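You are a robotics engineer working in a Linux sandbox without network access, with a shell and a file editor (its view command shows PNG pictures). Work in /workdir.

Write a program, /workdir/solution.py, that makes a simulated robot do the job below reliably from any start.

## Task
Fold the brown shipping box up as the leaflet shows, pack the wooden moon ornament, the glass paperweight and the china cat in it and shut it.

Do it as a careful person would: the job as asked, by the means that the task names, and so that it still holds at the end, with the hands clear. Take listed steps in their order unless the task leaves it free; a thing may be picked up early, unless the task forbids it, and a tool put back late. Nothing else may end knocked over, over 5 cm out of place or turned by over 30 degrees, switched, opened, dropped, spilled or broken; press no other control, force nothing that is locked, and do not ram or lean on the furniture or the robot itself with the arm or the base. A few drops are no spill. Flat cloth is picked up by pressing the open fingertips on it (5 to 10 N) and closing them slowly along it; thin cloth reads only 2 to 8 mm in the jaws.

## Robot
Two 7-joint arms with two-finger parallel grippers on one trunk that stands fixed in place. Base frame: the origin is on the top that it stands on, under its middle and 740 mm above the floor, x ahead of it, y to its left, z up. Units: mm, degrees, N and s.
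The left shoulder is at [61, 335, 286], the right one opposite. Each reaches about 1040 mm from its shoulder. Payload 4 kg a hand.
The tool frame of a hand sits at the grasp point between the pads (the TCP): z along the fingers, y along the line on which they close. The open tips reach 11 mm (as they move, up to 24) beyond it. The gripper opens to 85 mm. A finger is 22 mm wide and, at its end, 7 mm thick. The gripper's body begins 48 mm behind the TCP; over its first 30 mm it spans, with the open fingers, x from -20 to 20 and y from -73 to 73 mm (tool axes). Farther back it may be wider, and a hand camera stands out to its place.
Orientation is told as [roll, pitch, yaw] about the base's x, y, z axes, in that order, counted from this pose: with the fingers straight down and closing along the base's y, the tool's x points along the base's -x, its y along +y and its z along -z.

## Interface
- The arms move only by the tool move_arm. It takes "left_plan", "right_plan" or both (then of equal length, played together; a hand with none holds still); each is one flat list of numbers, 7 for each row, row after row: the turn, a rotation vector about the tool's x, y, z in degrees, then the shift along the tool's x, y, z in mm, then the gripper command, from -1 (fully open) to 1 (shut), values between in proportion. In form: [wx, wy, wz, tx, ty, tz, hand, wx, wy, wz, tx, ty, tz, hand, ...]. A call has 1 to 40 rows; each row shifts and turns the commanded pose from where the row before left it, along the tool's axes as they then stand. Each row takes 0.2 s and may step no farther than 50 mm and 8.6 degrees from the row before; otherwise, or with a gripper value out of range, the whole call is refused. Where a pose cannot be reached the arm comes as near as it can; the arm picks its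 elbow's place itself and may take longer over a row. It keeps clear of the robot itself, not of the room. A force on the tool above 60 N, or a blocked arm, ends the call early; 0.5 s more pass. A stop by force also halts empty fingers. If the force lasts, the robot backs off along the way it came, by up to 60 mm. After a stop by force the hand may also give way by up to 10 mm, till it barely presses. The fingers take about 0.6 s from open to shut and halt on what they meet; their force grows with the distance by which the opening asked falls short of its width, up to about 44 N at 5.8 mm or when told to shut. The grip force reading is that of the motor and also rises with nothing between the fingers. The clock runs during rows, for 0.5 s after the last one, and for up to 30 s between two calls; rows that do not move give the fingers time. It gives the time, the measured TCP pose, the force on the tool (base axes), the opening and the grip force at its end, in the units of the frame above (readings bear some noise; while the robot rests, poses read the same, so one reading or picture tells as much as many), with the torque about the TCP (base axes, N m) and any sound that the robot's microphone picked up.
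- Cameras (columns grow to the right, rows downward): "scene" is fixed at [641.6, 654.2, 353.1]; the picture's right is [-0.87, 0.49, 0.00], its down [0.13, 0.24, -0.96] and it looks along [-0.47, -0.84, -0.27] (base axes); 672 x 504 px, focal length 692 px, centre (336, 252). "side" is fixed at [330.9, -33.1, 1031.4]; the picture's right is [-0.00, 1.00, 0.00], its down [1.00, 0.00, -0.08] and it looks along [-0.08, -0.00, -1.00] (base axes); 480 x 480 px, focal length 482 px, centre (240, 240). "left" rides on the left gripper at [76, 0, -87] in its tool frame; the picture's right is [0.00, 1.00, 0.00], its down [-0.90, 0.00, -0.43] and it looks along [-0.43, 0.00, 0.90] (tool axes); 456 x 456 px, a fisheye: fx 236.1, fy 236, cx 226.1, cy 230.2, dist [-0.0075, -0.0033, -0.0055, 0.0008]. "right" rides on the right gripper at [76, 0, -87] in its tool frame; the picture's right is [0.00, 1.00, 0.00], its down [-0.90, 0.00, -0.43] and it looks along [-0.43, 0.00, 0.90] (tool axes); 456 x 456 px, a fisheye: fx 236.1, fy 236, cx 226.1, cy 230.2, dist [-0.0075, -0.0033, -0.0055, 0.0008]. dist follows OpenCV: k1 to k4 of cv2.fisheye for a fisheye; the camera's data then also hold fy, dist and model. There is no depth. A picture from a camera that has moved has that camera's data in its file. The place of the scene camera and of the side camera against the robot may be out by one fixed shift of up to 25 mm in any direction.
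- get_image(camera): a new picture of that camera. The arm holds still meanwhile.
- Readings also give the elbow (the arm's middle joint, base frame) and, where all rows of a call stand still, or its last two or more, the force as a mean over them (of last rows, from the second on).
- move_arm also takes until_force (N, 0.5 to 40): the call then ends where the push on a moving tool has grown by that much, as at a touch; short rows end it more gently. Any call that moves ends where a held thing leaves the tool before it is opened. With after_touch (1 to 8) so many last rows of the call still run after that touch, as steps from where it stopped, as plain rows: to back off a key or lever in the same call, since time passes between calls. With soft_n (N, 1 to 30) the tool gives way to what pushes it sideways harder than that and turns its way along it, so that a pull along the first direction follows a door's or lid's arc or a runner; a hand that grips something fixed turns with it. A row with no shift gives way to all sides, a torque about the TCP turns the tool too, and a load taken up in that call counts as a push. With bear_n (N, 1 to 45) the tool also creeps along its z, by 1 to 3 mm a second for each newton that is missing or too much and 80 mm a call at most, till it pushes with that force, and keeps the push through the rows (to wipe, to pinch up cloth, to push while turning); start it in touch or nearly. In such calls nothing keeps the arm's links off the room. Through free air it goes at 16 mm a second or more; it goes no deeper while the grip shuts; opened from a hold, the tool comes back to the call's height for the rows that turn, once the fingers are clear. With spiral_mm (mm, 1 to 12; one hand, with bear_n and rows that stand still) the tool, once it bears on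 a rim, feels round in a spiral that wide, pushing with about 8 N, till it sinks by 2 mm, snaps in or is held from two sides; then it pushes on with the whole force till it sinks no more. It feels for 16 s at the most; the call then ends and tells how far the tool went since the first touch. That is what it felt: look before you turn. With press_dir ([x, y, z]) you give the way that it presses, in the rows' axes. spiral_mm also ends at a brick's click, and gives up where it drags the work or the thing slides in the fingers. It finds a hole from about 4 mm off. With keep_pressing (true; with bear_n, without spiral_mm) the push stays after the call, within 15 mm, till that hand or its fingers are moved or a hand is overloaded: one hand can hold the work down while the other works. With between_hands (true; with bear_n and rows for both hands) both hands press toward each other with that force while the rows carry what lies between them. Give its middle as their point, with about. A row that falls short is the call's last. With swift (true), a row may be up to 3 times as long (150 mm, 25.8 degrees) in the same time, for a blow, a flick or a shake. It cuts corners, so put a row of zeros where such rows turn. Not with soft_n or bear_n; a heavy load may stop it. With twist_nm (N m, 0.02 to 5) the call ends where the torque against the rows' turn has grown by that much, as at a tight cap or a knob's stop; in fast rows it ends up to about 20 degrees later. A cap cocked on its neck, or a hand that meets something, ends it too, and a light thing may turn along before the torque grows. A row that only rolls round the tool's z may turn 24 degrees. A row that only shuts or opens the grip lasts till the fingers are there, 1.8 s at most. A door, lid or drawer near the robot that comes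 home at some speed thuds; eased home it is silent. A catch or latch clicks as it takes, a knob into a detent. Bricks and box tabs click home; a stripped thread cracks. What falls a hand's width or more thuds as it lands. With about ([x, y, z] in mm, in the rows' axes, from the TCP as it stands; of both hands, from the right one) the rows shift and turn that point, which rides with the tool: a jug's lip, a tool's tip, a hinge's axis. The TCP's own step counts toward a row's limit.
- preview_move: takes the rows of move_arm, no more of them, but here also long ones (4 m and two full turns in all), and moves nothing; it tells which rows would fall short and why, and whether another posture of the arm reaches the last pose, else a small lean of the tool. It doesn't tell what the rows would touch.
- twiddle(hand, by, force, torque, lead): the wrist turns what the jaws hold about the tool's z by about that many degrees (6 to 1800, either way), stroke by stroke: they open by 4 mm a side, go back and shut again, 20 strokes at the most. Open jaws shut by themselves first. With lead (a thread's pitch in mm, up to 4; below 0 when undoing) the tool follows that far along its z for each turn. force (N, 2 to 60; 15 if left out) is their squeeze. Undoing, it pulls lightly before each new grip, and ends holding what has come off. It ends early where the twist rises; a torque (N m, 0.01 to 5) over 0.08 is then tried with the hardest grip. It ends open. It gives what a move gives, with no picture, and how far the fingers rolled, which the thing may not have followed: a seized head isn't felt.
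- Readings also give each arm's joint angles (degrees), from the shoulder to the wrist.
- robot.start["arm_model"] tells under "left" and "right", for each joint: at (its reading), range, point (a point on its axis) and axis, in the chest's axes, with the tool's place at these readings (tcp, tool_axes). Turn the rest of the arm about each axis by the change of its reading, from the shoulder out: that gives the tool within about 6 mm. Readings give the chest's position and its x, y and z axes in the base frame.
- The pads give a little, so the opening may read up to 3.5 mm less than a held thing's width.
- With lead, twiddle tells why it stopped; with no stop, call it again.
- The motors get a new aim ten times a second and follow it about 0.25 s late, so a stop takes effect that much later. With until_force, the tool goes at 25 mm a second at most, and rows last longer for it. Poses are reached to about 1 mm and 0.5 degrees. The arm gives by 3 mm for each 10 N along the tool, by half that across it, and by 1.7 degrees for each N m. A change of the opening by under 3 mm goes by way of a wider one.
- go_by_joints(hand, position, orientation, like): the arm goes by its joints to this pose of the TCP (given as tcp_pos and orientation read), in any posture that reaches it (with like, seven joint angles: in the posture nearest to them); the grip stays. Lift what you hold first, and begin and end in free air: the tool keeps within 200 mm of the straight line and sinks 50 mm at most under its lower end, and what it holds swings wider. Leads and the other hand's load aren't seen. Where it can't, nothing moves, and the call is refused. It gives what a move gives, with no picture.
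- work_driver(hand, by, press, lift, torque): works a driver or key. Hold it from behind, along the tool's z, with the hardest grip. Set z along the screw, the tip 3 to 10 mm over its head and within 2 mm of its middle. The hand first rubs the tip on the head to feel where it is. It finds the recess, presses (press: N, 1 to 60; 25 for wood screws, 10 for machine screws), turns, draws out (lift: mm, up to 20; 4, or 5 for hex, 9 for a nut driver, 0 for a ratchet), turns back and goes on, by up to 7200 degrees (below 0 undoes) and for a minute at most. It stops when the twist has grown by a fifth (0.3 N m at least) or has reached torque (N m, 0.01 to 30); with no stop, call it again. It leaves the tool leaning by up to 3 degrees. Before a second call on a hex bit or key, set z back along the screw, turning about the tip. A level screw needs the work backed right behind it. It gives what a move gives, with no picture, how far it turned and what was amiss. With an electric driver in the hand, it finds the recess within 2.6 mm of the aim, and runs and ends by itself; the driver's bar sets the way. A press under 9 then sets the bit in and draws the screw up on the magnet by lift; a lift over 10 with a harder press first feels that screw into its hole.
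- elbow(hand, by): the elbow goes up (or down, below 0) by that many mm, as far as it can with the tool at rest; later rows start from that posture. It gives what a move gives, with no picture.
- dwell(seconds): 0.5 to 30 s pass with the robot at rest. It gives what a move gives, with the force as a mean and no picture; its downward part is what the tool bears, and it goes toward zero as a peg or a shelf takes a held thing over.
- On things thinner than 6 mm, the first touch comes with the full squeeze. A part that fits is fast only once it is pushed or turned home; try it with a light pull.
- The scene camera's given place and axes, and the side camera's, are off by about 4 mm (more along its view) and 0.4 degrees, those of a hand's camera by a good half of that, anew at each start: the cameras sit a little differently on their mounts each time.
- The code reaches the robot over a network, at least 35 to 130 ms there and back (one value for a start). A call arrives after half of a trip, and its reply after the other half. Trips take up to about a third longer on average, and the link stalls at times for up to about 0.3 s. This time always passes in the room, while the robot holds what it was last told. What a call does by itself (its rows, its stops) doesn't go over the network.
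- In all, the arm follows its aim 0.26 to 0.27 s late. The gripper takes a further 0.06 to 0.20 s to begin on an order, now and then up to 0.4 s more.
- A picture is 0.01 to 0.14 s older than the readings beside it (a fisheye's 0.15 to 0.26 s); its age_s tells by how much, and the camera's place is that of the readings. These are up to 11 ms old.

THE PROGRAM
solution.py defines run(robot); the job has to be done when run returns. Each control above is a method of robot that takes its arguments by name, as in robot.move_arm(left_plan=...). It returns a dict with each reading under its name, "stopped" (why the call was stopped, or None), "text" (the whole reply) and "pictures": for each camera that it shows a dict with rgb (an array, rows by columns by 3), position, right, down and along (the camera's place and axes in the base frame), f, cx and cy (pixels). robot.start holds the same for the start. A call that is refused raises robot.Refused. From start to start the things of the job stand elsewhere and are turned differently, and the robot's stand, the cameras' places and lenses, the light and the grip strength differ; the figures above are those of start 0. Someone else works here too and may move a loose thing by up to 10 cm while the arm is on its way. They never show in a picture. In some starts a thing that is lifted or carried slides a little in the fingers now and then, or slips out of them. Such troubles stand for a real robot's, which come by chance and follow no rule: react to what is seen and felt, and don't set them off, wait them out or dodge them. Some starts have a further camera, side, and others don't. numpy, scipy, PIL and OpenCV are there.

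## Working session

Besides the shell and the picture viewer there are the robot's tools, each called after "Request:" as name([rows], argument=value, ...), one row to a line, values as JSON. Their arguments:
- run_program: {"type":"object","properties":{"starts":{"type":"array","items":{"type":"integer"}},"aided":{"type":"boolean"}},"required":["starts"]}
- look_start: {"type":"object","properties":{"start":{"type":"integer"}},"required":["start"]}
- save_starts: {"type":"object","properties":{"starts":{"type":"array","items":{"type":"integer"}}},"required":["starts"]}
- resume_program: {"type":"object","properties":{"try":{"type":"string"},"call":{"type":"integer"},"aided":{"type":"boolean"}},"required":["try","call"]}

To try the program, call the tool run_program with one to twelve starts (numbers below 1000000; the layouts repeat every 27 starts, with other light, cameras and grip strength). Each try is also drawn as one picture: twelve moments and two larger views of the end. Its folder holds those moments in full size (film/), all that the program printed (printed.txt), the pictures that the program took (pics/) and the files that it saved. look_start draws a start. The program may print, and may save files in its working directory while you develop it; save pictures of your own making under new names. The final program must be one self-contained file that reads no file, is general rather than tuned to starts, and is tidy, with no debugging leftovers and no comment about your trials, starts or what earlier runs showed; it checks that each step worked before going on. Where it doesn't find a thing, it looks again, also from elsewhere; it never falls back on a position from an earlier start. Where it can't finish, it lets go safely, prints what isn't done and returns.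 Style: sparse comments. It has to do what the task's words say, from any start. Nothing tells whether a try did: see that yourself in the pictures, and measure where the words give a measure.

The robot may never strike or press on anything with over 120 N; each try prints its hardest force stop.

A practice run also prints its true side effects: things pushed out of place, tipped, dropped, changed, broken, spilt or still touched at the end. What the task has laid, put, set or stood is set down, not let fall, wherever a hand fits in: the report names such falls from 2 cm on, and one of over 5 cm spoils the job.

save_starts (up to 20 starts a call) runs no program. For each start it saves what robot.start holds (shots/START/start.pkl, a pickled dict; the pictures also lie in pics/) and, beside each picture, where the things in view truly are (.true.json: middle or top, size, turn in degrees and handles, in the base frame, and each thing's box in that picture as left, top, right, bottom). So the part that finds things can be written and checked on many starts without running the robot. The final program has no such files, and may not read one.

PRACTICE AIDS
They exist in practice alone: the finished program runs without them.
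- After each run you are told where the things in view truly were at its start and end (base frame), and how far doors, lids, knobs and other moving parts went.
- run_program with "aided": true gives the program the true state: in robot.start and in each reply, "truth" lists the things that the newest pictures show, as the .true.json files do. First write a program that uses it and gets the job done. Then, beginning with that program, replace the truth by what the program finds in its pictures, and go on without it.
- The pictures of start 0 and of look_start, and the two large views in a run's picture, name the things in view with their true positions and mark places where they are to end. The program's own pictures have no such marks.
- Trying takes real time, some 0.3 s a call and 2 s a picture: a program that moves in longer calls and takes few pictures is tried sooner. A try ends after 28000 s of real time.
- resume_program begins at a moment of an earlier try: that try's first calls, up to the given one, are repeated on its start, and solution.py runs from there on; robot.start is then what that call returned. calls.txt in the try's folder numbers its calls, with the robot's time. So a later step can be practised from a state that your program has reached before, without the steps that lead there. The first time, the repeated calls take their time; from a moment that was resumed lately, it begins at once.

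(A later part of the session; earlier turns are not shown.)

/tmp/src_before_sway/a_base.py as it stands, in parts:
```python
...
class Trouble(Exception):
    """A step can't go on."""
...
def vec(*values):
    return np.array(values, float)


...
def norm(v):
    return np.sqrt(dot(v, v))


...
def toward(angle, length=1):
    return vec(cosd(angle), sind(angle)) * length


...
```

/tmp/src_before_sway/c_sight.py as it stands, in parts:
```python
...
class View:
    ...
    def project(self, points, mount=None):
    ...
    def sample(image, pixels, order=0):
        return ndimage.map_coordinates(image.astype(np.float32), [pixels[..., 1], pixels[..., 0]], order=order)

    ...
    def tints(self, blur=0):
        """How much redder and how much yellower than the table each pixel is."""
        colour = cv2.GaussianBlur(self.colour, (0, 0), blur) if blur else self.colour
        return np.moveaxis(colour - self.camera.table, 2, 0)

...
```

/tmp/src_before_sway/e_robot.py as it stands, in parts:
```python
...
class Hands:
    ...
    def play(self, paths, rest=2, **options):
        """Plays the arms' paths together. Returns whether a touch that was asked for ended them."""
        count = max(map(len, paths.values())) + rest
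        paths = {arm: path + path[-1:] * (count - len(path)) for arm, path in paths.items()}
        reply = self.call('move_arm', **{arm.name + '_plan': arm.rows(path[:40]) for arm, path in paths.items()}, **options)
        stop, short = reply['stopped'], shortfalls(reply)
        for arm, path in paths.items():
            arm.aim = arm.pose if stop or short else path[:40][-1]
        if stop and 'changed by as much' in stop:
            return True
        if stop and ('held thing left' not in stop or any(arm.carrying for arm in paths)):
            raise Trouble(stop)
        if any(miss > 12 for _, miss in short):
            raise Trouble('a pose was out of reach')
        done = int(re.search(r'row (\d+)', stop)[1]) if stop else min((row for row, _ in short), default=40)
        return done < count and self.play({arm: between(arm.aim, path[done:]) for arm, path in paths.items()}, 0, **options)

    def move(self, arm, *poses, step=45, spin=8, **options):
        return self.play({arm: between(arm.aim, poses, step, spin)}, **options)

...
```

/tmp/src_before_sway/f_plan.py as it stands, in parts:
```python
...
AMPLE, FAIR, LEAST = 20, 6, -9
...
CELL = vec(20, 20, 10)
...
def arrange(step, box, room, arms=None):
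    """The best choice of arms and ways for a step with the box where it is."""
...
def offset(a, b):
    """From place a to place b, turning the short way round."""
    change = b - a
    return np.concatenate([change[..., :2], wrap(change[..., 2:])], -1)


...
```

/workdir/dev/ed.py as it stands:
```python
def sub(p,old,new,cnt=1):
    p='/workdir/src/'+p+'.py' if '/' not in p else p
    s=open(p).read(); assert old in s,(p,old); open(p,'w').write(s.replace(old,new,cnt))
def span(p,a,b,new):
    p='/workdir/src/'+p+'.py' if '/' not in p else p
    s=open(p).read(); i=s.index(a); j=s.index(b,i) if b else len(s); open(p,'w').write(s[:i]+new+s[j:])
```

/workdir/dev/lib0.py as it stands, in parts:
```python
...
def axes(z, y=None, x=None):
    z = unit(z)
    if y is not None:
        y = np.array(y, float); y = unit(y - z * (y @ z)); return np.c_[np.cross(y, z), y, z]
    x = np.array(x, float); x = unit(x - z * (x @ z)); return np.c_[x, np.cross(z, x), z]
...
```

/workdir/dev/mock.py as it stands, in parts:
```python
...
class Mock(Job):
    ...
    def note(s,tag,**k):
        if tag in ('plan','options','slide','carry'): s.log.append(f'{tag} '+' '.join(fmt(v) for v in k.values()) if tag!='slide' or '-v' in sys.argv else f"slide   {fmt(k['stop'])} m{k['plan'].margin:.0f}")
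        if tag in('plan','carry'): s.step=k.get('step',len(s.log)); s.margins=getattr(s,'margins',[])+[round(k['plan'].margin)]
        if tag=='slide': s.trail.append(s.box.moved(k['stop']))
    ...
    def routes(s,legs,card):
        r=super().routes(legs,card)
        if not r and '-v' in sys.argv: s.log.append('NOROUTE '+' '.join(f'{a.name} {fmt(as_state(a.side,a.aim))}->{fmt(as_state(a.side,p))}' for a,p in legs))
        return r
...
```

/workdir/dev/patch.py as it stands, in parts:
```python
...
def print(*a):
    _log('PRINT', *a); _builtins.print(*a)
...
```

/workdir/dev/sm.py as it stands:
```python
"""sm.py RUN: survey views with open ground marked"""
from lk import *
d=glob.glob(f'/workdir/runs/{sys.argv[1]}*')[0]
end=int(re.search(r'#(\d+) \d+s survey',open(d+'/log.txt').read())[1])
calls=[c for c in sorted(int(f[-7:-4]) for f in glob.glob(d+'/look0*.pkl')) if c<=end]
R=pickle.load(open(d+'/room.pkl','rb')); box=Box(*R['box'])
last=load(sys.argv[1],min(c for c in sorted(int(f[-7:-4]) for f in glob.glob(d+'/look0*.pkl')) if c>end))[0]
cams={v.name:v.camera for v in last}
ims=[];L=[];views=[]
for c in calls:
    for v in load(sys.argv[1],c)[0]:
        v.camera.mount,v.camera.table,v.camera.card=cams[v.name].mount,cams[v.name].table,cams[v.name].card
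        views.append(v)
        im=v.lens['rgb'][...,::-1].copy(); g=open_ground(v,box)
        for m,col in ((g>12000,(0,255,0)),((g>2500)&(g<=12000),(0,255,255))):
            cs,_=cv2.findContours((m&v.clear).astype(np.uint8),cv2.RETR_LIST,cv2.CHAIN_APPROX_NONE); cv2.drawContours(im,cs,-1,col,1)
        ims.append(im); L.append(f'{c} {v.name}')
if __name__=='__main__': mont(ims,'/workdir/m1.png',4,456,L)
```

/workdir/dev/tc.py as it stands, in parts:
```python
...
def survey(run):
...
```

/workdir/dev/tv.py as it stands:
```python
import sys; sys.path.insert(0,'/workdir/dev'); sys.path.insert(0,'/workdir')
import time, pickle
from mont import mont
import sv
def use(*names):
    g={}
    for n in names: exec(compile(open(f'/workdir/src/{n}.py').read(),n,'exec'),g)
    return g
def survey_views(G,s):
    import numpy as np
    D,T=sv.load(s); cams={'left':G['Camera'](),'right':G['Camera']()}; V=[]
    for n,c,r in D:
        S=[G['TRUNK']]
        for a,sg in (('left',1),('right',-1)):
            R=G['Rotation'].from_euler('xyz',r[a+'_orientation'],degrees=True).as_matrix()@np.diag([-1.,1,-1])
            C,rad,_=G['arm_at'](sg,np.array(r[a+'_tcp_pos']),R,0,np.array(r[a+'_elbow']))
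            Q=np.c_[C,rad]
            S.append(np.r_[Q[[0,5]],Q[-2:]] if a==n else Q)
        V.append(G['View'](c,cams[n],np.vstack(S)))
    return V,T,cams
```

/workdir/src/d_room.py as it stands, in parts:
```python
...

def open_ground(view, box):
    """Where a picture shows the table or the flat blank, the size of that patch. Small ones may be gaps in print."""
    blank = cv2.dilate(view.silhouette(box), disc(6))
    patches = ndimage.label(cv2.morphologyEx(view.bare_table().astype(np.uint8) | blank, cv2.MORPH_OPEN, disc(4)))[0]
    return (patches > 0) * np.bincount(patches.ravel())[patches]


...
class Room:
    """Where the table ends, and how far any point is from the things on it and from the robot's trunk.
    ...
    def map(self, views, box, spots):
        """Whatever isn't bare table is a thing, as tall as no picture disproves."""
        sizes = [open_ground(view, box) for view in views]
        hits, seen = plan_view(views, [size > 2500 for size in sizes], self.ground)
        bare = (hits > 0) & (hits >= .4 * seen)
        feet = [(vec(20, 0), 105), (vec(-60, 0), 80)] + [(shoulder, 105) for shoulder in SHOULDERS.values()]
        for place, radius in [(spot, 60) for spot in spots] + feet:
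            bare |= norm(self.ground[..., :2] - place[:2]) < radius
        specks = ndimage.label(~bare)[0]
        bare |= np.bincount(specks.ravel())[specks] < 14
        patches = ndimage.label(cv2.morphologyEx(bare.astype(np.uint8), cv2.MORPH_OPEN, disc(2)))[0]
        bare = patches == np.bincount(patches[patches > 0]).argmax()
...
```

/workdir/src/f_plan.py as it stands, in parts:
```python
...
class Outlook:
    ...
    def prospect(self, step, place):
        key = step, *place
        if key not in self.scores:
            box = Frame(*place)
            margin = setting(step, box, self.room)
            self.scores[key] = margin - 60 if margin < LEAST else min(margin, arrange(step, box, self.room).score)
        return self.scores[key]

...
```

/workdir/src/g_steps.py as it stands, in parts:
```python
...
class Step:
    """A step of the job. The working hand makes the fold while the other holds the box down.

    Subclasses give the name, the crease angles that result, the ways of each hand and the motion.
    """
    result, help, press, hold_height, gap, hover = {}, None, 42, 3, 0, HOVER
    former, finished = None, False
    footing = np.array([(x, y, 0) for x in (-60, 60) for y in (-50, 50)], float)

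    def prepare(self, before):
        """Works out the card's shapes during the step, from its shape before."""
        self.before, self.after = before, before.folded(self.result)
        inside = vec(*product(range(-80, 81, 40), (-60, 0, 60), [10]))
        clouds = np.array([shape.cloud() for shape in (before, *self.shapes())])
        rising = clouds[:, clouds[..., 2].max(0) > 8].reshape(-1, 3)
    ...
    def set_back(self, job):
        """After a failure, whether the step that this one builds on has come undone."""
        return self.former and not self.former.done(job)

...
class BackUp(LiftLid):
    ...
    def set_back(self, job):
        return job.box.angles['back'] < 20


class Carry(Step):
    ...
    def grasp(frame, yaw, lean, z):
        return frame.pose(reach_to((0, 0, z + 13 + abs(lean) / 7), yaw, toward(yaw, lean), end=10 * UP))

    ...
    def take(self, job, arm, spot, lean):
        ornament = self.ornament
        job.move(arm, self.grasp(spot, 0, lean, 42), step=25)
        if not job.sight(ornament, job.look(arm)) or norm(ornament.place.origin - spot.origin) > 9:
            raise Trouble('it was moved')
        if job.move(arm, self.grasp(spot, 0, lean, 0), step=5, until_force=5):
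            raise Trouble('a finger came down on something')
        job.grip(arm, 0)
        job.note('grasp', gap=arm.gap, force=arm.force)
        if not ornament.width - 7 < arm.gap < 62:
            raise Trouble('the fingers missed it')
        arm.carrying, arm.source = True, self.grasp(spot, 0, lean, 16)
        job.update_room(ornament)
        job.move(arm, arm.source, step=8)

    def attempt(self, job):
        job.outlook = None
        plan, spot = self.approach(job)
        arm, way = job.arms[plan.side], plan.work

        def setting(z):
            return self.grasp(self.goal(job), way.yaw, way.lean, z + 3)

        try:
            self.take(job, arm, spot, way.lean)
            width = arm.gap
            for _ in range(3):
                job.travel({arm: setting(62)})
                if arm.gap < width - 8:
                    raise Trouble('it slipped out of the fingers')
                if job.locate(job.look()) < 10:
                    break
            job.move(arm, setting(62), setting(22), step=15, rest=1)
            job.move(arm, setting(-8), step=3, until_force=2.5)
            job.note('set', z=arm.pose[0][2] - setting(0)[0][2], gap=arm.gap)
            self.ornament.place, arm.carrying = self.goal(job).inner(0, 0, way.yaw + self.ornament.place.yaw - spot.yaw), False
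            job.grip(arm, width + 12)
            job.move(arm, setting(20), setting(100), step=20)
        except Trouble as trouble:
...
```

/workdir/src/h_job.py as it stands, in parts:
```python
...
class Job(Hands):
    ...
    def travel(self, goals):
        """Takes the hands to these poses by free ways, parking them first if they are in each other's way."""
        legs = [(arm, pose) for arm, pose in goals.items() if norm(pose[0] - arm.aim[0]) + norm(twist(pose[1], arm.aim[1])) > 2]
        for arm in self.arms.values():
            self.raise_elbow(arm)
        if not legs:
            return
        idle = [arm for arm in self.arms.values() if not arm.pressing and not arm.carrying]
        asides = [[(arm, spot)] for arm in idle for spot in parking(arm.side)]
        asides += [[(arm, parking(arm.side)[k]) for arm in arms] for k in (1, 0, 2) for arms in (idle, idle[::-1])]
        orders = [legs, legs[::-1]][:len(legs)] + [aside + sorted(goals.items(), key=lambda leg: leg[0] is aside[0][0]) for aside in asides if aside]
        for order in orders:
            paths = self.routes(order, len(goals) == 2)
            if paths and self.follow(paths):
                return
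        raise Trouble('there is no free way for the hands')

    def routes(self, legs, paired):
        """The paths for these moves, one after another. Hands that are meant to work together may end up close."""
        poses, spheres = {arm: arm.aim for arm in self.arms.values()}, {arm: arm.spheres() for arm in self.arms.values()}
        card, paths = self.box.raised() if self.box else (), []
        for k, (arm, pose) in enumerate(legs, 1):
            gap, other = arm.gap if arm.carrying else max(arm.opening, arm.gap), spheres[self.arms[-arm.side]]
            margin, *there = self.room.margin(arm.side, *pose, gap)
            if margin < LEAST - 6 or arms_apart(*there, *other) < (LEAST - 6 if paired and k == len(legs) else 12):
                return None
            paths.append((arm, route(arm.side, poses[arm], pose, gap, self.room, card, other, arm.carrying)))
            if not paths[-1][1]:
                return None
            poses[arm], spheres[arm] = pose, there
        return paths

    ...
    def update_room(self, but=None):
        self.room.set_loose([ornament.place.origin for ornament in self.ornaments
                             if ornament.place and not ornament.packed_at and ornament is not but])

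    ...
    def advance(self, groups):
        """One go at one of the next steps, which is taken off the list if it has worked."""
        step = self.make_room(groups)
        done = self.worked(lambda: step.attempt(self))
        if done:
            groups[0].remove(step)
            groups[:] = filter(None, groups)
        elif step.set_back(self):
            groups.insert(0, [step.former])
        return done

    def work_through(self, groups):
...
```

```bash
cd /workdir; sed -n 1,216p src/c_sight.py; cat dev/lk.py; cat dev/rp.py
```

```text
# Seeing

MOUNT_SPREAD = vec(2.5, 2.5, 3, .005, .005, .005, .01)


class Camera:
    """What is learnt about a hand camera: its true mount and lens scale, the table's colour and the card's redness."""

    def __init__(self):
        self.mount = np.zeros(7)
        self.table, self.card = np.zeros(2), .13


class View:
    """A hand camera's picture as log colour ratios, with a mask of what isn't the robot itself."""

    def __init__(self, picture, camera, spheres):
        self.camera, self.lens, self.place = camera, picture, np.array(picture['position'], float)
        self.axes = np.array([picture[key] for key in ('right', 'down', 'along')], float)
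        self.rgb = cv2.GaussianBlur(picture['rgb'].astype(np.float32), (0, 0), .8)
        logs = np.log(self.rgb + 4)
        self.colour = logs[..., :2] - logs[..., 1:]
        self.clear = self.without_robot(spheres)

    def without_robot(self, spheres):
        height, width = self.rgb.shape[:2]
        u, v = np.meshgrid(np.arange(0, width, 2) - self.lens['cx'], np.arange(0, height, 2) - self.lens['cy'])
        angle, around = np.hypot(u, v) / self.lens['f'], np.arctan2(v, u)
        rays = np.dstack([np.sin(angle) * np.cos(around), np.sin(angle) * np.sin(around), np.cos(angle)]) @ self.axes
        offsets = spheres[:, :3] - self.place
        cones = np.sqrt(np.maximum(1 - (spheres[:, 3] / norm(offsets)) ** 2, 0))
        hidden = cv2.resize((rays @ unit(offsets).T > cones).any(2).astype(np.uint8), (width, height))
        light = self.rgb.max(2)
        patches = ndimage.label(light < min(62, .42 * np.percentile(light, 80)))[0]
        rim = np.unique(np.r_[patches[0], patches[-1], patches[:, 0], patches[:, -1]])
        hidden |= ndimage.binary_fill_holes(np.isin(patches, rim[rim > 0]) & (np.arange(height) > height / 2)[:, None])
        hidden |= np.isin(patches, rim[rim > 0])
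        return cv2.dilate(hidden, np.ones((7, 7), np.uint8)) == 0

    def project(self, points, mount=None):
        mount = self.camera.mount if mount is None else mount
        q = (points - self.place) @ self.axes.T - mount[:3]
        q = q + np.cross(mount[3:6], q)
        radius = norm(q[..., :2]) + 1e-9
        angle = np.minimum(np.arctan2(radius, q[..., 2]), 1.5)
        bent = angle * np.polyval([*self.lens['dist'][::-1], 1], angle ** 2) * (1 + mount[6])
        scale = vec(self.lens['f'], self.lens['fy'])
        return q[..., :2] * (bent / radius)[..., None] * scale + (self.lens['cx'] - .5, self.lens['cy'] - .5)

    @staticmethod
    def sample(image, pixels, order=0):
        return ndimage.map_coordinates(image.astype(np.float32), [pixels[..., 1], pixels[..., 0]], order=order)

    def fill(self, shapes):
        mask = np.zeros(self.clear.shape, np.uint8)
        for pixels in shapes:
            cv2.fillPoly(mask, [np.round(pixels * 16).astype(np.int32)], 1, shift=4)
        return mask

    def silhouette(self, box):
        return self.fill(self.project(outline) for outline in box.outlines().values())

    def tints(self, blur=0):
        """How much redder and how much yellower than the table each pixel is."""
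        colour = cv2.GaussianBlur(self.colour, (0, 0), blur) if blur else self.colour
        return np.moveaxis(colour - self.camera.table, 2, 0)

    def card(self):
        red, yellow = self.tints()
        return (red > .055) & (red < .26) & (yellow > .045)

    @cached_property
    def evidence(self):
        """For each pixel, how it speaks for card being there, and for a cut edge being there."""
        sharpness = ndimage.gaussian_gradient_magnitude(np.log(self.rgb.mean(2) + 4), 1.2)
        redness = self.tints()[0] / self.camera.card
        return self.clear * np.clip(6 * (redness - .72), -1, 1), self.clear * np.minimum(sharpness * 60 - 1, 3)

    def agreement(self, box):
        """How many pixels speak for the box having this shape."""
        edges = np.zeros(self.clear.shape, np.uint8)
        for outline in box.outlines().values():
            pixels = np.round(self.project(outline)).astype(np.int32)
            raised = np.minimum(outline[:, 2], np.roll(outline[:, 2], 1)) > 9
            cv2.polylines(edges, np.stack([pixels, np.roll(pixels, 1, 0)], 1)[raised], False, 1, 3)
        return (self.silhouette(box) * self.evidence[0] + edges * self.evidence[1]).sum()

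    def bare_table(self):
        red, yellow = self.tints(1.5)
        smooth = ndimage.gaussian_gradient_magnitude(np.log(self.rgb.mean(2) + 4), 1.2) < .018
        return (np.abs(red) < .045) & (yellow - 1.2 * red > -.034) & (yellow < .13) & smooth


def plan_view(views, masks, points):
    """For each point, the number of views that show it in their mask and the number that show it at all."""
    hits, seen = np.zeros((2, *points.shape[:-1]))
    for view, mask in zip(views, masks):
        found = view.sample(view.clear * (1 + mask), view.project(points))
        hits += found == 2
        seen += found > 0
    return hits, seen


def table_grid(cell, z):
    xs, ys = np.arange(-250, 700, cell), np.arange(-1000, 1001, cell)
    return np.stack(np.broadcast_arrays(xs[:, None], ys[None, :], float(z)), -1)


def find_box(views, shape, yaws=range(0, 360, 3)):
    """Where the box's plan matches the card-coloured part of the table best, and how well."""
    cell, half = 5, 70
    grid = table_grid(cell, 3)
    hits, seen = plan_view(views, [view.card() for view in views], grid)
    card = np.pad((2 * hits - seen) / np.maximum(seen, 1), half).astype(np.float32)
    best = (-1, None)
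    for yaw in yaws:
        plan = np.zeros((2 * half + 1,) * 2, np.uint8)
        for outline in shape.moved((0, 0, yaw)).outlines().values():
            cv2.fillPoly(plan, [np.round(outline[:, 1::-1] / cell + half).astype(np.int32)], 1)
        pattern = 2. * plan - cv2.dilate(plan, np.ones((9, 9), np.uint8))
        match = cv2.matchTemplate(card, pattern.astype(np.float32), cv2.TM_CCORR) / np.abs(pattern).sum()
        i, j = np.unravel_index(match.argmax(), match.shape)
        if match[i, j] > best[0]:
            best = (match[i, j], shape.moved((*grid[i, j, :2], yaw)))
    return best


def edge_points(box):
    """All edge points of the box, the directions of the edges there and the panels' normals."""
    parts = [(EDGES[name][0] @ axes.T + origin, EDGES[name][1] @ axes.T, np.tile(axes[:, 2], (len(EDGES[name][0]), 1)))
             for name, (axes, origin) in box.panels().items()]
    return [np.vstack(part) for part in zip(*parts)]


def match_edges(view, box, reach):
    """Pairs points of the box's expected silhouette with the nearest true ends of the card."""
    points, tangents, faces = edge_points(box)
    pixels, shape = view.project(points), view.silhouette(box)
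    normals = unit(view.project(points + tangents) - pixels)[:, ::-1] * (1, -1)
    ahead, behind = (sum(view.sample(shape, pixels + s * k * normals) for k in (2.5, 4.5)) for s in (1, -1))
    normals *= np.where(ahead > behind, -1, 1)[:, None]
    face = np.sign(dot(view.project(points + faces) - pixels, normals)) * 1.5
    pixels = view.project(points + face[:, None] * faces)
    offsets = np.arange(-reach - 3, reach + 3.1, .5)
    line = pixels[:, None] + offsets[:, None] * normals[:, None]
    red, clear = view.sample(view.tints()[0], line, 1), view.sample(view.clear, line)
    inside, outside = red[:, :-12], red[:, 12:]
    valid = (clear[:, :-12] * clear[:, 12:] > 0) & (inside > .055) & (inside < .26) & (outside < .055)
    drop = ndimage.uniform_filter1d(red[:, 3:-9] - red[:, 9:-3], 3, axis=1)
    best = (valid * drop * (1 - .4 * np.abs(offsets[6:-6]) / reach)).argmax(1)
    rows = np.arange(len(best))
    near = np.clip(best[:, None] + np.arange(-4, 5), 0, drop.shape[1] - 1)
    weights = np.maximum(drop[rows[:, None], near] - .4 * drop[rows, best, None], 1e-9)
    found = dot(weights, offsets[6:-6][near]) / weights.sum(1)
    expected = (np.abs(ahead - behind) == 2) & (clear[:, len(offsets) // 2 - 6::12][:, :2].min(1) > 0)
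    use = np.flatnonzero(expected & valid[rows, best] & (drop[rows, best] > .03))
    return SimpleNamespace(use=use, face=face[use, None], normals=normals[use], expected=expected.sum(),
                           targets=(pixels + found[:, None] * normals)[use])


def fit_box(views, box, loose, calibrate=False, reaches=(22, 14, 8, 5, 4, 4)):
    """Fits the box's place, the creases in loose (name: spread) and, if asked, the cameras' mounts.

    Returns the box and the share of its expected silhouette that was found where the fit puts it.
    """
    cameras = list({id(view.camera): view.camera for view in views}.values()) if calibrate else []
    split = 3 + len(loose)
    prior = np.r_[box.place, [box.angles[name] for name in loose], np.zeros(7 * len(cameras))]
    spread = np.r_[30, 30, 10, list(loose.values()), np.tile(MOUNT_SPREAD, len(cameras))]
    state = np.concatenate([prior[:split]] + [camera.mount for camera in cameras])

    def box_of(values):
        return Box(*values[:3], box.angles | dict(zip(loose, values[3:split])))

    def misses(values):
        points, _, faces = edge_points(box_of(values))
        mounts = {id(camera): values[split + 7 * k:][:7] for k, camera in enumerate(cameras)}
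        return np.concatenate([
            dot(view.project(points[m.use] + m.face * faces[m.use], mounts.get(id(view.camera))) - m.targets, m.normals)
            for view, m in zip(views, matches)])

    for reach in reaches:
        matches = [match_edges(view, box_of(state), reach) for view in views]
        miss = misses(state)
        slopes = np.stack([(misses(state + step) - miss) * 100 for step in np.diag(spread) / 100], 1)
        change = np.zeros(len(state))
        for _ in range(4):
            weighted = slopes.T * (.1 / (1 + ((miss + slopes @ change) / (reach / 4)) ** 2))
            change = -np.linalg.solve(weighted @ slopes + np.eye(len(state)), weighted @ miss + (state - prior) / spread)
        state = state + change * spread
        for k, camera in enumerate(cameras):
            camera.mount = state[split + 7 * k:][:7]
    found = (np.abs(misses(state)) < 2).sum()
    return box_of(state), found / max(60, sum(m.expected for m in matches))


def learn_colours(views, box=None):
    """Takes the colours from the box and beside it or, lacking one, the table's from the pictures at large."""
    for camera in {view.camera for view in views}:
        table, card = [], [np.zeros((0, 2))]
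        for view in (view for view in views if view.camera is camera):
            region, colour = view.clear, cv2.GaussianBlur(view.colour, (0, 0), 1.5)
            if box:
                shape = view.silhouette(box)
                near, far = (cv2.dilate(shape, np.ones((size, size), np.uint8)) for size in (9, 41))
                card.append(colour[region & (shape > 0)])
                region = region & (far > near)
            table.append(colour[region])
        table, card = np.vstack(table), np.vstack(card)
        if box:
            beige = table[:, 1] - 1.2 * table[:, 0]
            table = table[beige > np.percentile(beige, 80) - .025]
        if len(table) > 200:
            camera.table = np.median(table, 0) + (0, 0 if box else .03)
        if len(card) > 200:
            camera.card = np.clip(np.median(card[:, 0]) - camera.table[0], .09, .17)
"""python3 lk.py RUN call call ... : looks with the true (green) and believed (red) box"""
from tv import *
import numpy as np, cv2, glob
G=use('a_base','b_model','c_sight','d_room'); globals().update(G)
B='brown shipping box'
LONG={'side+':'right side','side-':'left side','front ear+':'right front ear','front ear-':'left front ear','back ear+':'right back ear','back ear-':'left back ear','front':'front wall','rim':'wall top','inner':'inner wall','back':'back wall','lid':'lid','flap':'lid flap','wing+':'right lid wing','wing-':'left lid wing'}
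def true_box(T):
    if B not in T: return None
    return Box(*T[B]['centre'][:2],T[B]['yaw'],{k:T.get(B+' '+n,{}).get('now',0) for k,n in LONG.items()})
def load(run,call):
    D=pickle.load(open(glob.glob(f'/workdir/runs/{run}*/look{int(call):03d}.pkl')[0],'rb')); V=[]
    for pic,name,mount,table,clear in D['pics']:
        pic=dict(pic,rgb=cv2.imdecode(pic['rgb'],1)); c=Camera(); c.mount,c.table,c.card=mount,table[:2],[*table,.125][2]
        v=View(pic,c,np.array([[0,0,-9000,1.]])); v.clear=np.unpackbits(clear)[:v.clear.size].reshape(v.clear.shape)>0; v.name=name; V.append(v)
    return V,true_box(D['truth']),D['box'] and Box(*D['box'][0],D['box'][1]),D
def draw(v,boxes=(),k=2):
    im=cv2.resize(v.lens['rgb'][...,::-1],None,fx=k,fy=k,interpolation=cv2.INTER_CUBIC).copy()
    for b,c in boxes:
        if b:
            for o in b.outlines().values():
                for p in v.project(o): cv2.circle(im,tuple(int(x) for x in (p+.5)*k),1,c,-1)
    return im
if __name__=='__main__':
    ims=[];L=[]
    for c in sys.argv[2:]:
        plain=c.endswith('p'); c=c.rstrip('p'); V,t,b,D=load(sys.argv[1],c)
        for v in V: ims.append(draw(v,[] if plain else [(t,(0,255,0)),(b,(0,0,255))])); L.append(f'{c} {v.name}')
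    mont(ims,'/workdir/m1.png',min(len(ims),4) if len(ims)!=6 else 3,600 if len(ims) in(3,6) else 470 if len(ims)>2 else 900,L)
"""rp.py RUN CALL : plan view of the room with the box at that state"""
from tv import *
import glob
G=use('a_base','b_model','c_sight','d_room','e_robot','f_plan','g_steps','h_job'); globals().update(G)
from plot import plot
d=glob.glob(f'/workdir/runs/{sys.argv[1]}*')[0]
R=pickle.load(open(d+'/room.pkl','rb')); room=Room(); room.things=R['things'].astype(np.float32)*2-R['off']; room.front,room.rear=R['front'],R['rear']; room.set_loose([])
S=[pickle.load(open(f'{d}/state{int(c):03d}.pkl','rb')) for c in sys.argv[2:]]
cv2.imwrite('/workdir/m1.png',plot(G,room,[Box(*s['box'][0],s['box'][1]) for s in S],[vec(*p[:2],0) for p,_ in S[-1]['things'] if p],sys.argv[1]))
```

```bash
cd /workdir/dev; cat > e.py <<'EOF'
from ed import *
sub('c_sight','''    def bare_table(self):
        red, yellow = self.tints(1.5)
        smooth = ndimage.gaussian_gradient_magnitude(np.log(self.rgb.mean(2) + 4), 1.2) < .018
        return (np.abs(red) < .045) & (yellow - 1.2 * red > -.034) & (yellow < .13) & smooth
''','''    def beige(self):
        red, yellow = self.tints(1.5)
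        return yellow - 1.2 * red

    def bare_table(self, palest=PALEST):
        red, yellow = self.tints(1.5)
        smooth = ndimage.gaussian_gradient_magnitude(np.log(self.rgb.mean(2) + 4), 1.2) < .018
        return (np.abs(red) < .045) & (self.beige() > palest) & (yellow < .13) & smooth
''')
sub('c_sight','''MOUNT_SPREAD = vec(2.5, 2.5, 3, .005, .005, .005, .01)
''','''MOUNT_SPREAD = vec(2.5, 2.5, 3, .005, .005, .005, .01)
PALEST = -.034
''')
sub('d_room','''def open_ground(view, box):''','''def palest_table(views, spots):
    """How pale the table may look in this light, going by its colour round these spots."""
    rings = np.reshape([(*spot[:2] + toward(angle, 65), 0) for spot in spots for angle in range(0, 360, 10)], (-1, 3))
    found = [0]
    for view in views:
        pixels = view.project(rings)
        found.extend(view.sample(view.beige(), pixels)[view.sample(view.clear & view.bare_table(-.06), pixels) > 0])
    return np.clip(np.median(found) - .015, -.05, PALEST)


def open_ground(view, box, palest):''')
sub('d_room','view.bare_table().astype(np.uint8) | blank','view.bare_table(palest).astype(np.uint8) | blank')
sub('d_room','''        sizes = [open_ground(view, box) for view in views]
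''','''        palest = palest_table(views, spots)
        sizes = [open_ground(view, box, palest) for view in views]
''')
# 2
sub('h_job','''        for order in orders:
            paths = self.routes(order, len(goals) == 2)
''','''        for least, order in product((12, LEAST - 6)[len(goals) - 1:], orders):
            paths = self.routes(order, least)
''')
sub('h_job','''    def routes(self, legs, paired):
        """The paths for these moves, one after another. Hands that are meant to work together may end up close."""''','''    def routes(self, legs, least):
        """The paths for these moves, one after another, given the least gap between the arms at the end."""''')
sub('h_job','(LEAST - 6 if paired and k == len(legs) else 12)','(least if k == len(legs) else 12)')
# 3
sub('g_steps','former, finished = None, False','former, finished, failed_at = None, False, ()')
sub('f_plan','''            self.scores[key] = margin - 60 if margin < LEAST else min(margin, arrange(step, box, self.room).score)
''','''            failures = sum(norm(offset(vec(*place), other) / CELL) < 3 for other in step.failed_at)
            score = margin - 60 if margin < LEAST else min(margin, arrange(step, box, self.room).score)
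            self.scores[key] = score - 10 * max(failures - 1, 0)
''')
sub('h_job','''        elif step.set_back(self):
            groups.insert(0, [step.former])
        return done
''','''            return True
        step.failed_at += (self.box.place,)
        if len(step.failed_at) > 1:
            self.outlook = None
        if step.set_back(self):
            groups.insert(0, [step.former])
        return False
''')
# 4
sub('g_steps','''        job.note('grasp', gap=arm.gap, force=arm.force)
        if not ornament.width - 7 < arm.gap < 62:
            raise Trouble('the fingers missed it')
        arm.carrying, arm.source = True, self.grasp(spot, 0, lean, 16)
        job.update_room(ornament)
        job.move(arm, arm.source, step=8)
''','''        job.note('grasp', gap=arm.gap, force=arm.force)
        if not self.held_in(arm):
            raise Trouble('the fingers missed it')
        arm.carrying, arm.source = True, self.grasp(spot, 0, lean, 16)
        job.update_room(ornament)
        job.move(arm, arm.source, step=8)
        self.check_hold(arm)

    def held_in(self, arm):
        return self.ornament.width - 7 < arm.gap < 62

    def check_hold(self, arm):
        if not self.held_in(arm):
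            raise Trouble('it slipped in the fingers')
''')
sub('g_steps','''                if arm.gap < width - 8:
                    raise Trouble('it slipped out of the fingers')
''','''                self.check_hold(arm)
''')
EOF
python3 e.py; cd ..; grep -n "def routes" -A3 dev/mock.py; sed -i 's/g=open_ground(v,box)/g=open_ground(v,box,float(sys.argv[2]) if len(sys.argv)>2 else -.034)/' dev/sm.py; cat src/e_robot.py; ls runs | tail -40
```

```text
49:    def routes(s,legs,card):
50-        r=super().routes(legs,card)
51-        if not r and '-v' in sys.argv: s.log.append('NOROUTE '+' '.join(f'{a.name} {fmt(as_state(a.side,a.aim))}->{fmt(as_state(a.side,p))}' for a,p in legs))
52-        return r
# Moving and feeling

def shortfalls(reply):
    """The rows that a reply says fall short, and by how much (a degree counts as 2 mm)."""
    found = re.findall(r'row (\d+):.*?short by ([\d.]+) mm and ([\d.]+) degrees', reply['text'])
    return [(int(row), max(float(mm), 2 * float(degrees))) for row, mm, degrees in found]


class Arm:
    """One arm's readings, and the pose and opening that it was last told."""

    def __init__(self, name, side, reply):
        self.name, self.side, self.camera = name, side, Camera()
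        self.read(reply)
        self.aim, self.opening = self.pose, min(self.gap, WIDE)
        self.pressing = self.carrying = False
        self.source = None

    def read(self, reply):
        def reading(key):
            return np.array(reply[f'{self.name}_{key}'], float)

        axes = Rotation.from_euler('xyz', reading('orientation'), degrees=True).as_matrix() * (-1, 1, -1)
        self.pose, self.elbow, self.gap = (reading('tcp_pos'), axes), reading('elbow'), float(reading('finger_gap'))
        self.joints = reading('joint angles')
        self.force = reading('mean force' if f'{self.name}_mean force' in reply else 'contact_force')

    @property
    def lag(self):
        return self.pose[0] - self.aim[0]

    def spheres(self):
        return arm_at(self.side, *self.pose, self.gap, self.elbow)[:2]

    def rows(self, path):
        rows = []
        for (p, axes), (q, turned) in zip([self.aim] + path, path):
            rows += [*twist(axes, turned), *(axes.T @ (q - p)), 1 - 2 * self.opening / WIDE]
        return [float(value) for value in rows]


class Hands:
    """The robot's controls, in terms of poses in the base frame."""

    def __init__(self, robot):
        self.robot, self.clicks = robot, 0
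        self.arms = {1: Arm('left', 1, robot.start), -1: Arm('right', -1, robot.start)}

    def call(self, control, **arguments):
        try:
            reply = getattr(self.robot, control)(**arguments)
        except self.robot.Refused as refusal:
            raise Trouble(f'a call was refused ({refusal})') from refusal
        if 'left_tcp_pos' in reply:
            for arm in self.arms.values():
                arm.read(reply)
        self.clicks += sum(line.count('click') for line in reply['text'].split('\n') if line.startswith('heard'))
        return reply

    def play(self, paths, rest=2, **options):
        """Plays the arms' paths together. Returns whether a touch that was asked for ended them."""
        count = max(map(len, paths.values())) + rest
        paths = {arm: path + path[-1:] * (count - len(path)) for arm, path in paths.items()}
        reply = self.call('move_arm', **{arm.name + '_plan': arm.rows(path[:40]) for arm, path in paths.items()}, **options)
        stop, short = reply['stopped'], shortfalls(reply)
        for arm, path in paths.items():
            arm.aim = arm.pose if stop or short else path[:40][-1]
        if stop and 'changed by as much' in stop:
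            return True
        if stop and ('held thing left' not in stop or any(arm.carrying for arm in paths)):
            raise Trouble(stop)
        if any(miss > 12 for _, miss in short):
            raise Trouble('a pose was out of reach')
        done = int(re.search(r'row (\d+)', stop)[1]) if stop else min((row for row, _ in short), default=40)
        return done < count and self.play({arm: between(arm.aim, path[done:]) for arm, path in paths.items()}, 0, **options)

    def move(self, arm, *poses, step=45, spin=8, **options):
        return self.play({arm: between(arm.aim, poses, step, spin)}, **options)

    def dwell(self, seconds):
        self.call('dwell', seconds=seconds)

    def grip(self, arm, opening):
        arm.opening = opening
        self.play({arm: [arm.aim]}, rest=3)

    def touch(self, arm, pose, above=9, below=7, force=3):
        """Lowers the hand onto what is expected at pose. Returns how far above that it touched."""
        self.move(arm, shifted(pose, (above + 14) * UP), shifted(pose, above * UP), step=30, rest=1)
        if not self.move(arm, shifted(pose, -below * UP), step=3, until_force=force):
            raise Trouble('the hand felt nothing where it should have')
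        return arm.pose[0][2] - pose[0][2]

    def press(self, arm, force, path=None):
        """Bears down, along a path if one is given, and keeps the push."""
        arm.pressing = True
        self.play({arm: path or [arm.aim] * 2}, bear_n=force, keep_pressing=True,
                  press_dir=[float(value) for value in -arm.aim[1][2]])

    def lift(self, arm, height, aside=0):
        if arm.pressing:
            self.move(arm, shifted(arm.aim, 40 * UP), step=20)
            arm.aim, arm.pressing = arm.pose, False
        if tip_of(arm.aim)[2] < height - 1:
            self.move(arm, shifted(raised_to(arm.aim, height), aside), step=35)

    def reaches(self, paths):
        """Whether the robot's own check lets the arms follow these paths."""
        count = max(map(len, paths.values()))
        picks = np.linspace(0, count - 1, min(count, 40)).round().astype(int)
        plans = {arm.name + '_plan': arm.rows([path[min(k, len(path) - 1)] for k in picks]) for arm, path in paths.items()}
        return all(miss < 8 for _, miss in shortfalls(self.call('preview_move', **plans)))

    def raise_elbow(self, arm):
        """The elbow swings aside as the arm travels, but the plans count on it being at its highest."""
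        p, axes = arm.aim
        if not arm.pressing and tip_of(arm.aim)[2] > 55 and (
                norm(elbow_of(arm_at(arm.side, p, axes, 0)[0]) - arm.elbow) > 22 or abs(arm.joints[2]) > 15):
            with suppress(Trouble):
                self.call('go_by_joints', hand=arm.name, position=p.tolist(), like=upright_posture(arm.side, arm.aim).tolist(),
                          orientation=Rotation.from_matrix(axes * (-1, 1, -1)).as_euler('xyz', degrees=True).tolist())
            if norm(arm.lag) + norm(twist(arm.pose[1], axes)) > 6:
                arm.aim = arm.pose

    def look(self, *arms):
        views = []
        for arm in arms or self.arms.values():
            picture = self.call('get_image', camera=arm.name)['pictures'][arm.name]
            own, other = (np.column_stack(self.arms[side].spheres()) for side in (arm.side, -arm.side))
            views.append(View(picture, arm.camera, np.vstack([TRUNK, other, own[[0, 5, -3, -2, -1]]])))
        return views
076_start64
076_start68
076_start69
076_start72
076_start76
076_start78
076_start79
076_start80
076_start81
076_start82
076_start83
076_start84
077_start85
077_start86
077_start87
077_start88
077_start89
077_start90
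077_start91
077_start92
077_start93
077_start94
077_start95
077_start96
078_start13
079_start1
080_start93
081_start87
082_start110
082_start111
082_start113
082_start114
082_start116
082_start118
082_start120
082_start123
082_start125
082_start127
082_start129
082_start131
```

```bash
cd /workdir; awk '/def advance/,/def work_through/' src/h_job.py; grep -hE " (grasp|set) " runs/08[2]*/log.txt runs/07[67]*/log.txt | grep -oE "(grasp|set) .*gap=[0-9.]+" | sed -E 's/(grasp|set).*gap=/\1 /' | awk '{k=$1" "int($2/2)*2; c[k]++} END{for(k in c) print k, c[k]}' | sort -k1,1 -k2n | tr '\n' ';'
cat > dev/tp.py <<'EOF'
from tc import *
import glob
for d in sorted(glob.glob('/workdir/runs/08[2]*')+glob.glob('/workdir/runs/07[67]*')):
    run=d.split('/')[-1]
    try: views,box,R,T=survey(run)
    except Exception as e: print(run,'err',e); continue
    spots=[vec(*p[:2],0) for p in R['ornaments'] if p]
    pal=palest_table(views,spots)
    if pal<PALEST-.001:
        room=Room(); room.map(views,box,spots)
        old=R['things'].astype(np.float32)*2-R['off']
        print(run,round(pal,3),'front',room.front,R['front'],'rear',room.rear,R['rear'],'low cells',(old[...,2]<=1).sum(),(room.things[...,2]<=1).sum(),'tall',(old[...,20]<=1).sum(),(room.things[...,20]<=1).sum(),'wall',(old[...,40]<=1).sum(),(room.things[...,40]<=1).sum())
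    else: print(run,'same')
EOF
cd dev; time python3 tp.py
```

```text
    def advance(self, groups):
        """One go at one of the next steps, which is taken off the list if it has worked."""
        step = self.make_room(groups)
        done = self.worked(lambda: step.attempt(self))
        if done:
            groups[0].remove(step)
            groups[:] = filter(None, groups)
            return True
        step.failed_at += (self.box.place,)
        if len(step.failed_at) > 1:
            self.outlook = None
        if step.set_back(self):
            groups.insert(0, [step.former])
        return False

    def work_through(self, groups):
grasp 36 1;grasp 38 29;grasp 40 8;grasp 46 47;grasp 48 45;grasp 52 2;grasp 54 2;set 34 6;set 36 6;set 38 18;set 40 7;set 46 49;set 48 32;set 52 2;076_start64 same
076_start68 same
076_start69 same
076_start72 -0.043 front 585.0 585.0 rear -100.0 -100.0 low cells 9410 9172 tall 9253 8976 wall 6855 6855
076_start76 same
076_start78 -0.036 front 615.0 615.0 rear -70.0 -70.0 low cells 8886 8873 tall 8554 8540 wall 6423 6423
076_start79 same
076_start80 -0.037 front 375.0 375.0 rear -120.0 -120.0 low cells 8555 8447 tall 8555 8445 wall 6080 5890
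076_start81 -0.038 front 425.0 425.0 rear -60.0 -60.0 low cells 8321 8291 tall 8315 8285 wall 5415 5320
076_start82 -0.035 front 365.0 365.0 rear -120.0 -120.0 low cells 8356 8238 tall 8349 8230 wall 5795 5510
076_start83 same
076_start84 same
077_start85 same
077_start86 -0.044 front 615.0 615.0 rear -70.0 -60.0 low cells 9440 9246 tall 9299 9096 wall 6775 6423
077_start87 same
077_start88 -0.044 front 625.0 625.0 rear -70.0 -70.0 low cells 8816 8657 tall 8473 8273 wall 6279 6279
077_start89 same
077_start90 same
077_start91 same
077_start92 same
077_start93 -0.036 front 575.0 575.0 rear -120.0 -120.0 low cells 9867 9814 tall 9586 9525 wall 6999 6999
077_start94 same
077_start95 same
077_start96 same
082_start110 -0.041 front 275.0 275.0 rear -140.0 -140.0 low cells 7691 7422 tall 7691 7422 wall 5890 5415
082_start111 same
082_start113 same
082_start114 same
082_start116 same
082_start118 same
082_start120 same
082_start123 same
082_start125 -0.04 front 425.0 425.0 rear -130.0 -130.0 low cells 8742 8487 tall 8735 8481 wall 5985 5320
082_start127 -0.046 front 615.0 615.0 rear -70.0 -70.0 low cells 10162 8914 tall 9819 8545 wall 8447 6423
082_start129 same
082_start131 same
real	1m1.624s
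user	1m0.081s
sys	0m1.725s
```

```bash
cd /workdir; grep -n "held_in" src/g_steps.py; cd dev; python3 sm.py 082_start125 -.04
```

```text
544:        if not self.held_in(arm):
551:    def held_in(self, arm):
555:        if not self.held_in(arm):
```

View /workdir/m1.png

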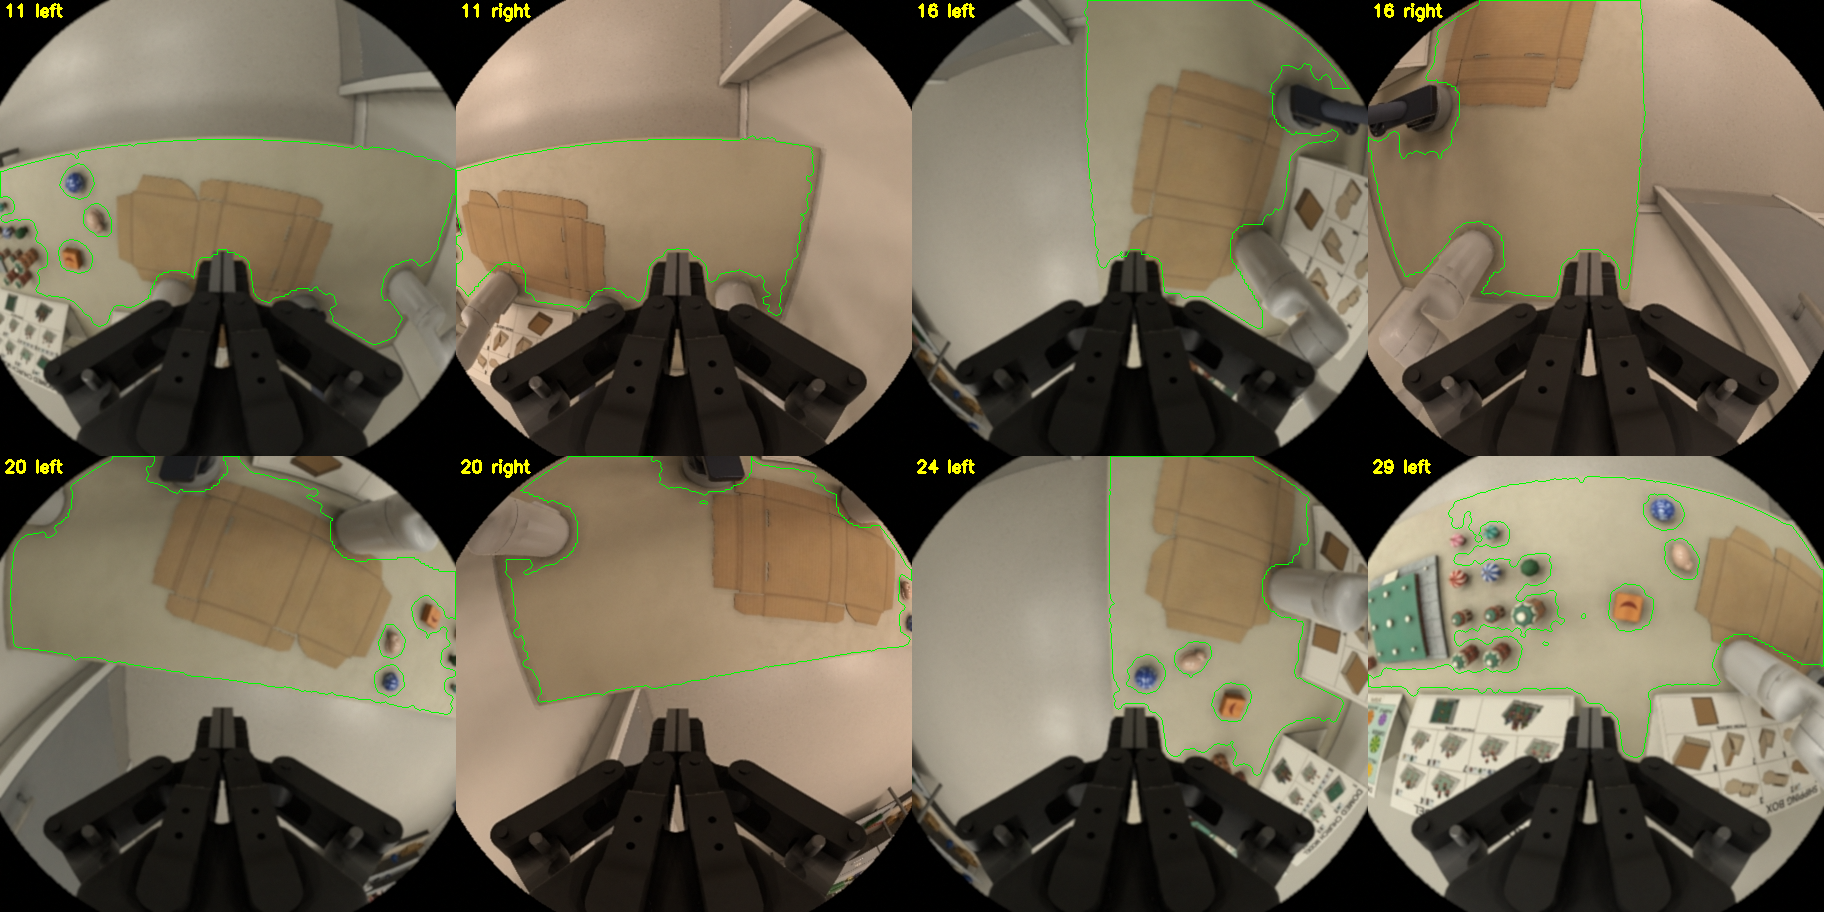

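```bash
cd /workdir; sed -i 's/return self.ornament.width - 7 < arm.gap < 62/return self.ornament.width - 8 < arm.gap < 62/' src/g_steps.py
cat > dev/tp.py <<'EOF'
from tc import *
for run in '076_start80 076_start81 076_start82 077_start86 082_start110 082_start125 082_start127'.split():
    views,box,R,T=survey(run)
    spots=[vec(*p[:2],0) for p in R['ornaments'] if p]
    room=Room(); room.map(views,box,spots)
    old=R['things'].astype(np.float32)*2-R['off']; ys=room.axes[1].ravel()
    f=lambda t:(lambda k:(ys[k].min(),ys[k].max()))(t[45,:,40]>1)
    print(run,f(old),f(room.things))
EOF
cd dev; python3 tp.py; cd ..; python3 build.py patch; cat res.sh; cat dev/mk.sh
```

```text
076_start80 (np.float64(-720.0), np.float64(640.0)) (np.float64(-720.0), np.float64(660.0))
076_start81 (np.float64(-880.0), np.float64(550.0)) (np.float64(-880.0), np.float64(560.0))
076_start82 (np.float64(-720.0), np.float64(670.0)) (np.float64(-720.0), np.float64(700.0))
077_start86 (np.float64(-960.0), np.float64(430.0)) (np.float64(-1000.0), np.float64(430.0))
082_start110 (np.float64(-430.0), np.float64(950.0)) (np.float64(-430.0), np.float64(1000.0))
082_start125 (np.float64(-480.0), np.float64(890.0)) (np.float64(-480.0), np.float64(960.0))
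082_start127 (np.float64(-770.0), np.float64(430.0)) (np.float64(-1000.0), np.float64(430.0))
2448 lines
# usage: res.sh RUN CALL NGROUPS [experiment file]
cd /workdir; python3 build.py patch resume $4 >/dev/null; echo "RESUME = ('$1', $2, $3)" >> solution.py
# usage: mk.sh starts... ; runs the dry run on two CPUs
cd /workdir/dev; export OMP_NUM_THREADS=1 OPENBLAS_NUM_THREADS=1
echo "$@" | tr ' ' '\n' | xargs -P2 -I{} sh -c 'timeout 500 python3 -u mock.py {} > /tmp/mock{}.txt 2>&1'
for s in "$@"; do grep -v ' ()$' /tmp/mock$s.txt | sed 's/^options //; s/folding the //; s/creasing the //' | cut -c1-170 | uniq; done
```

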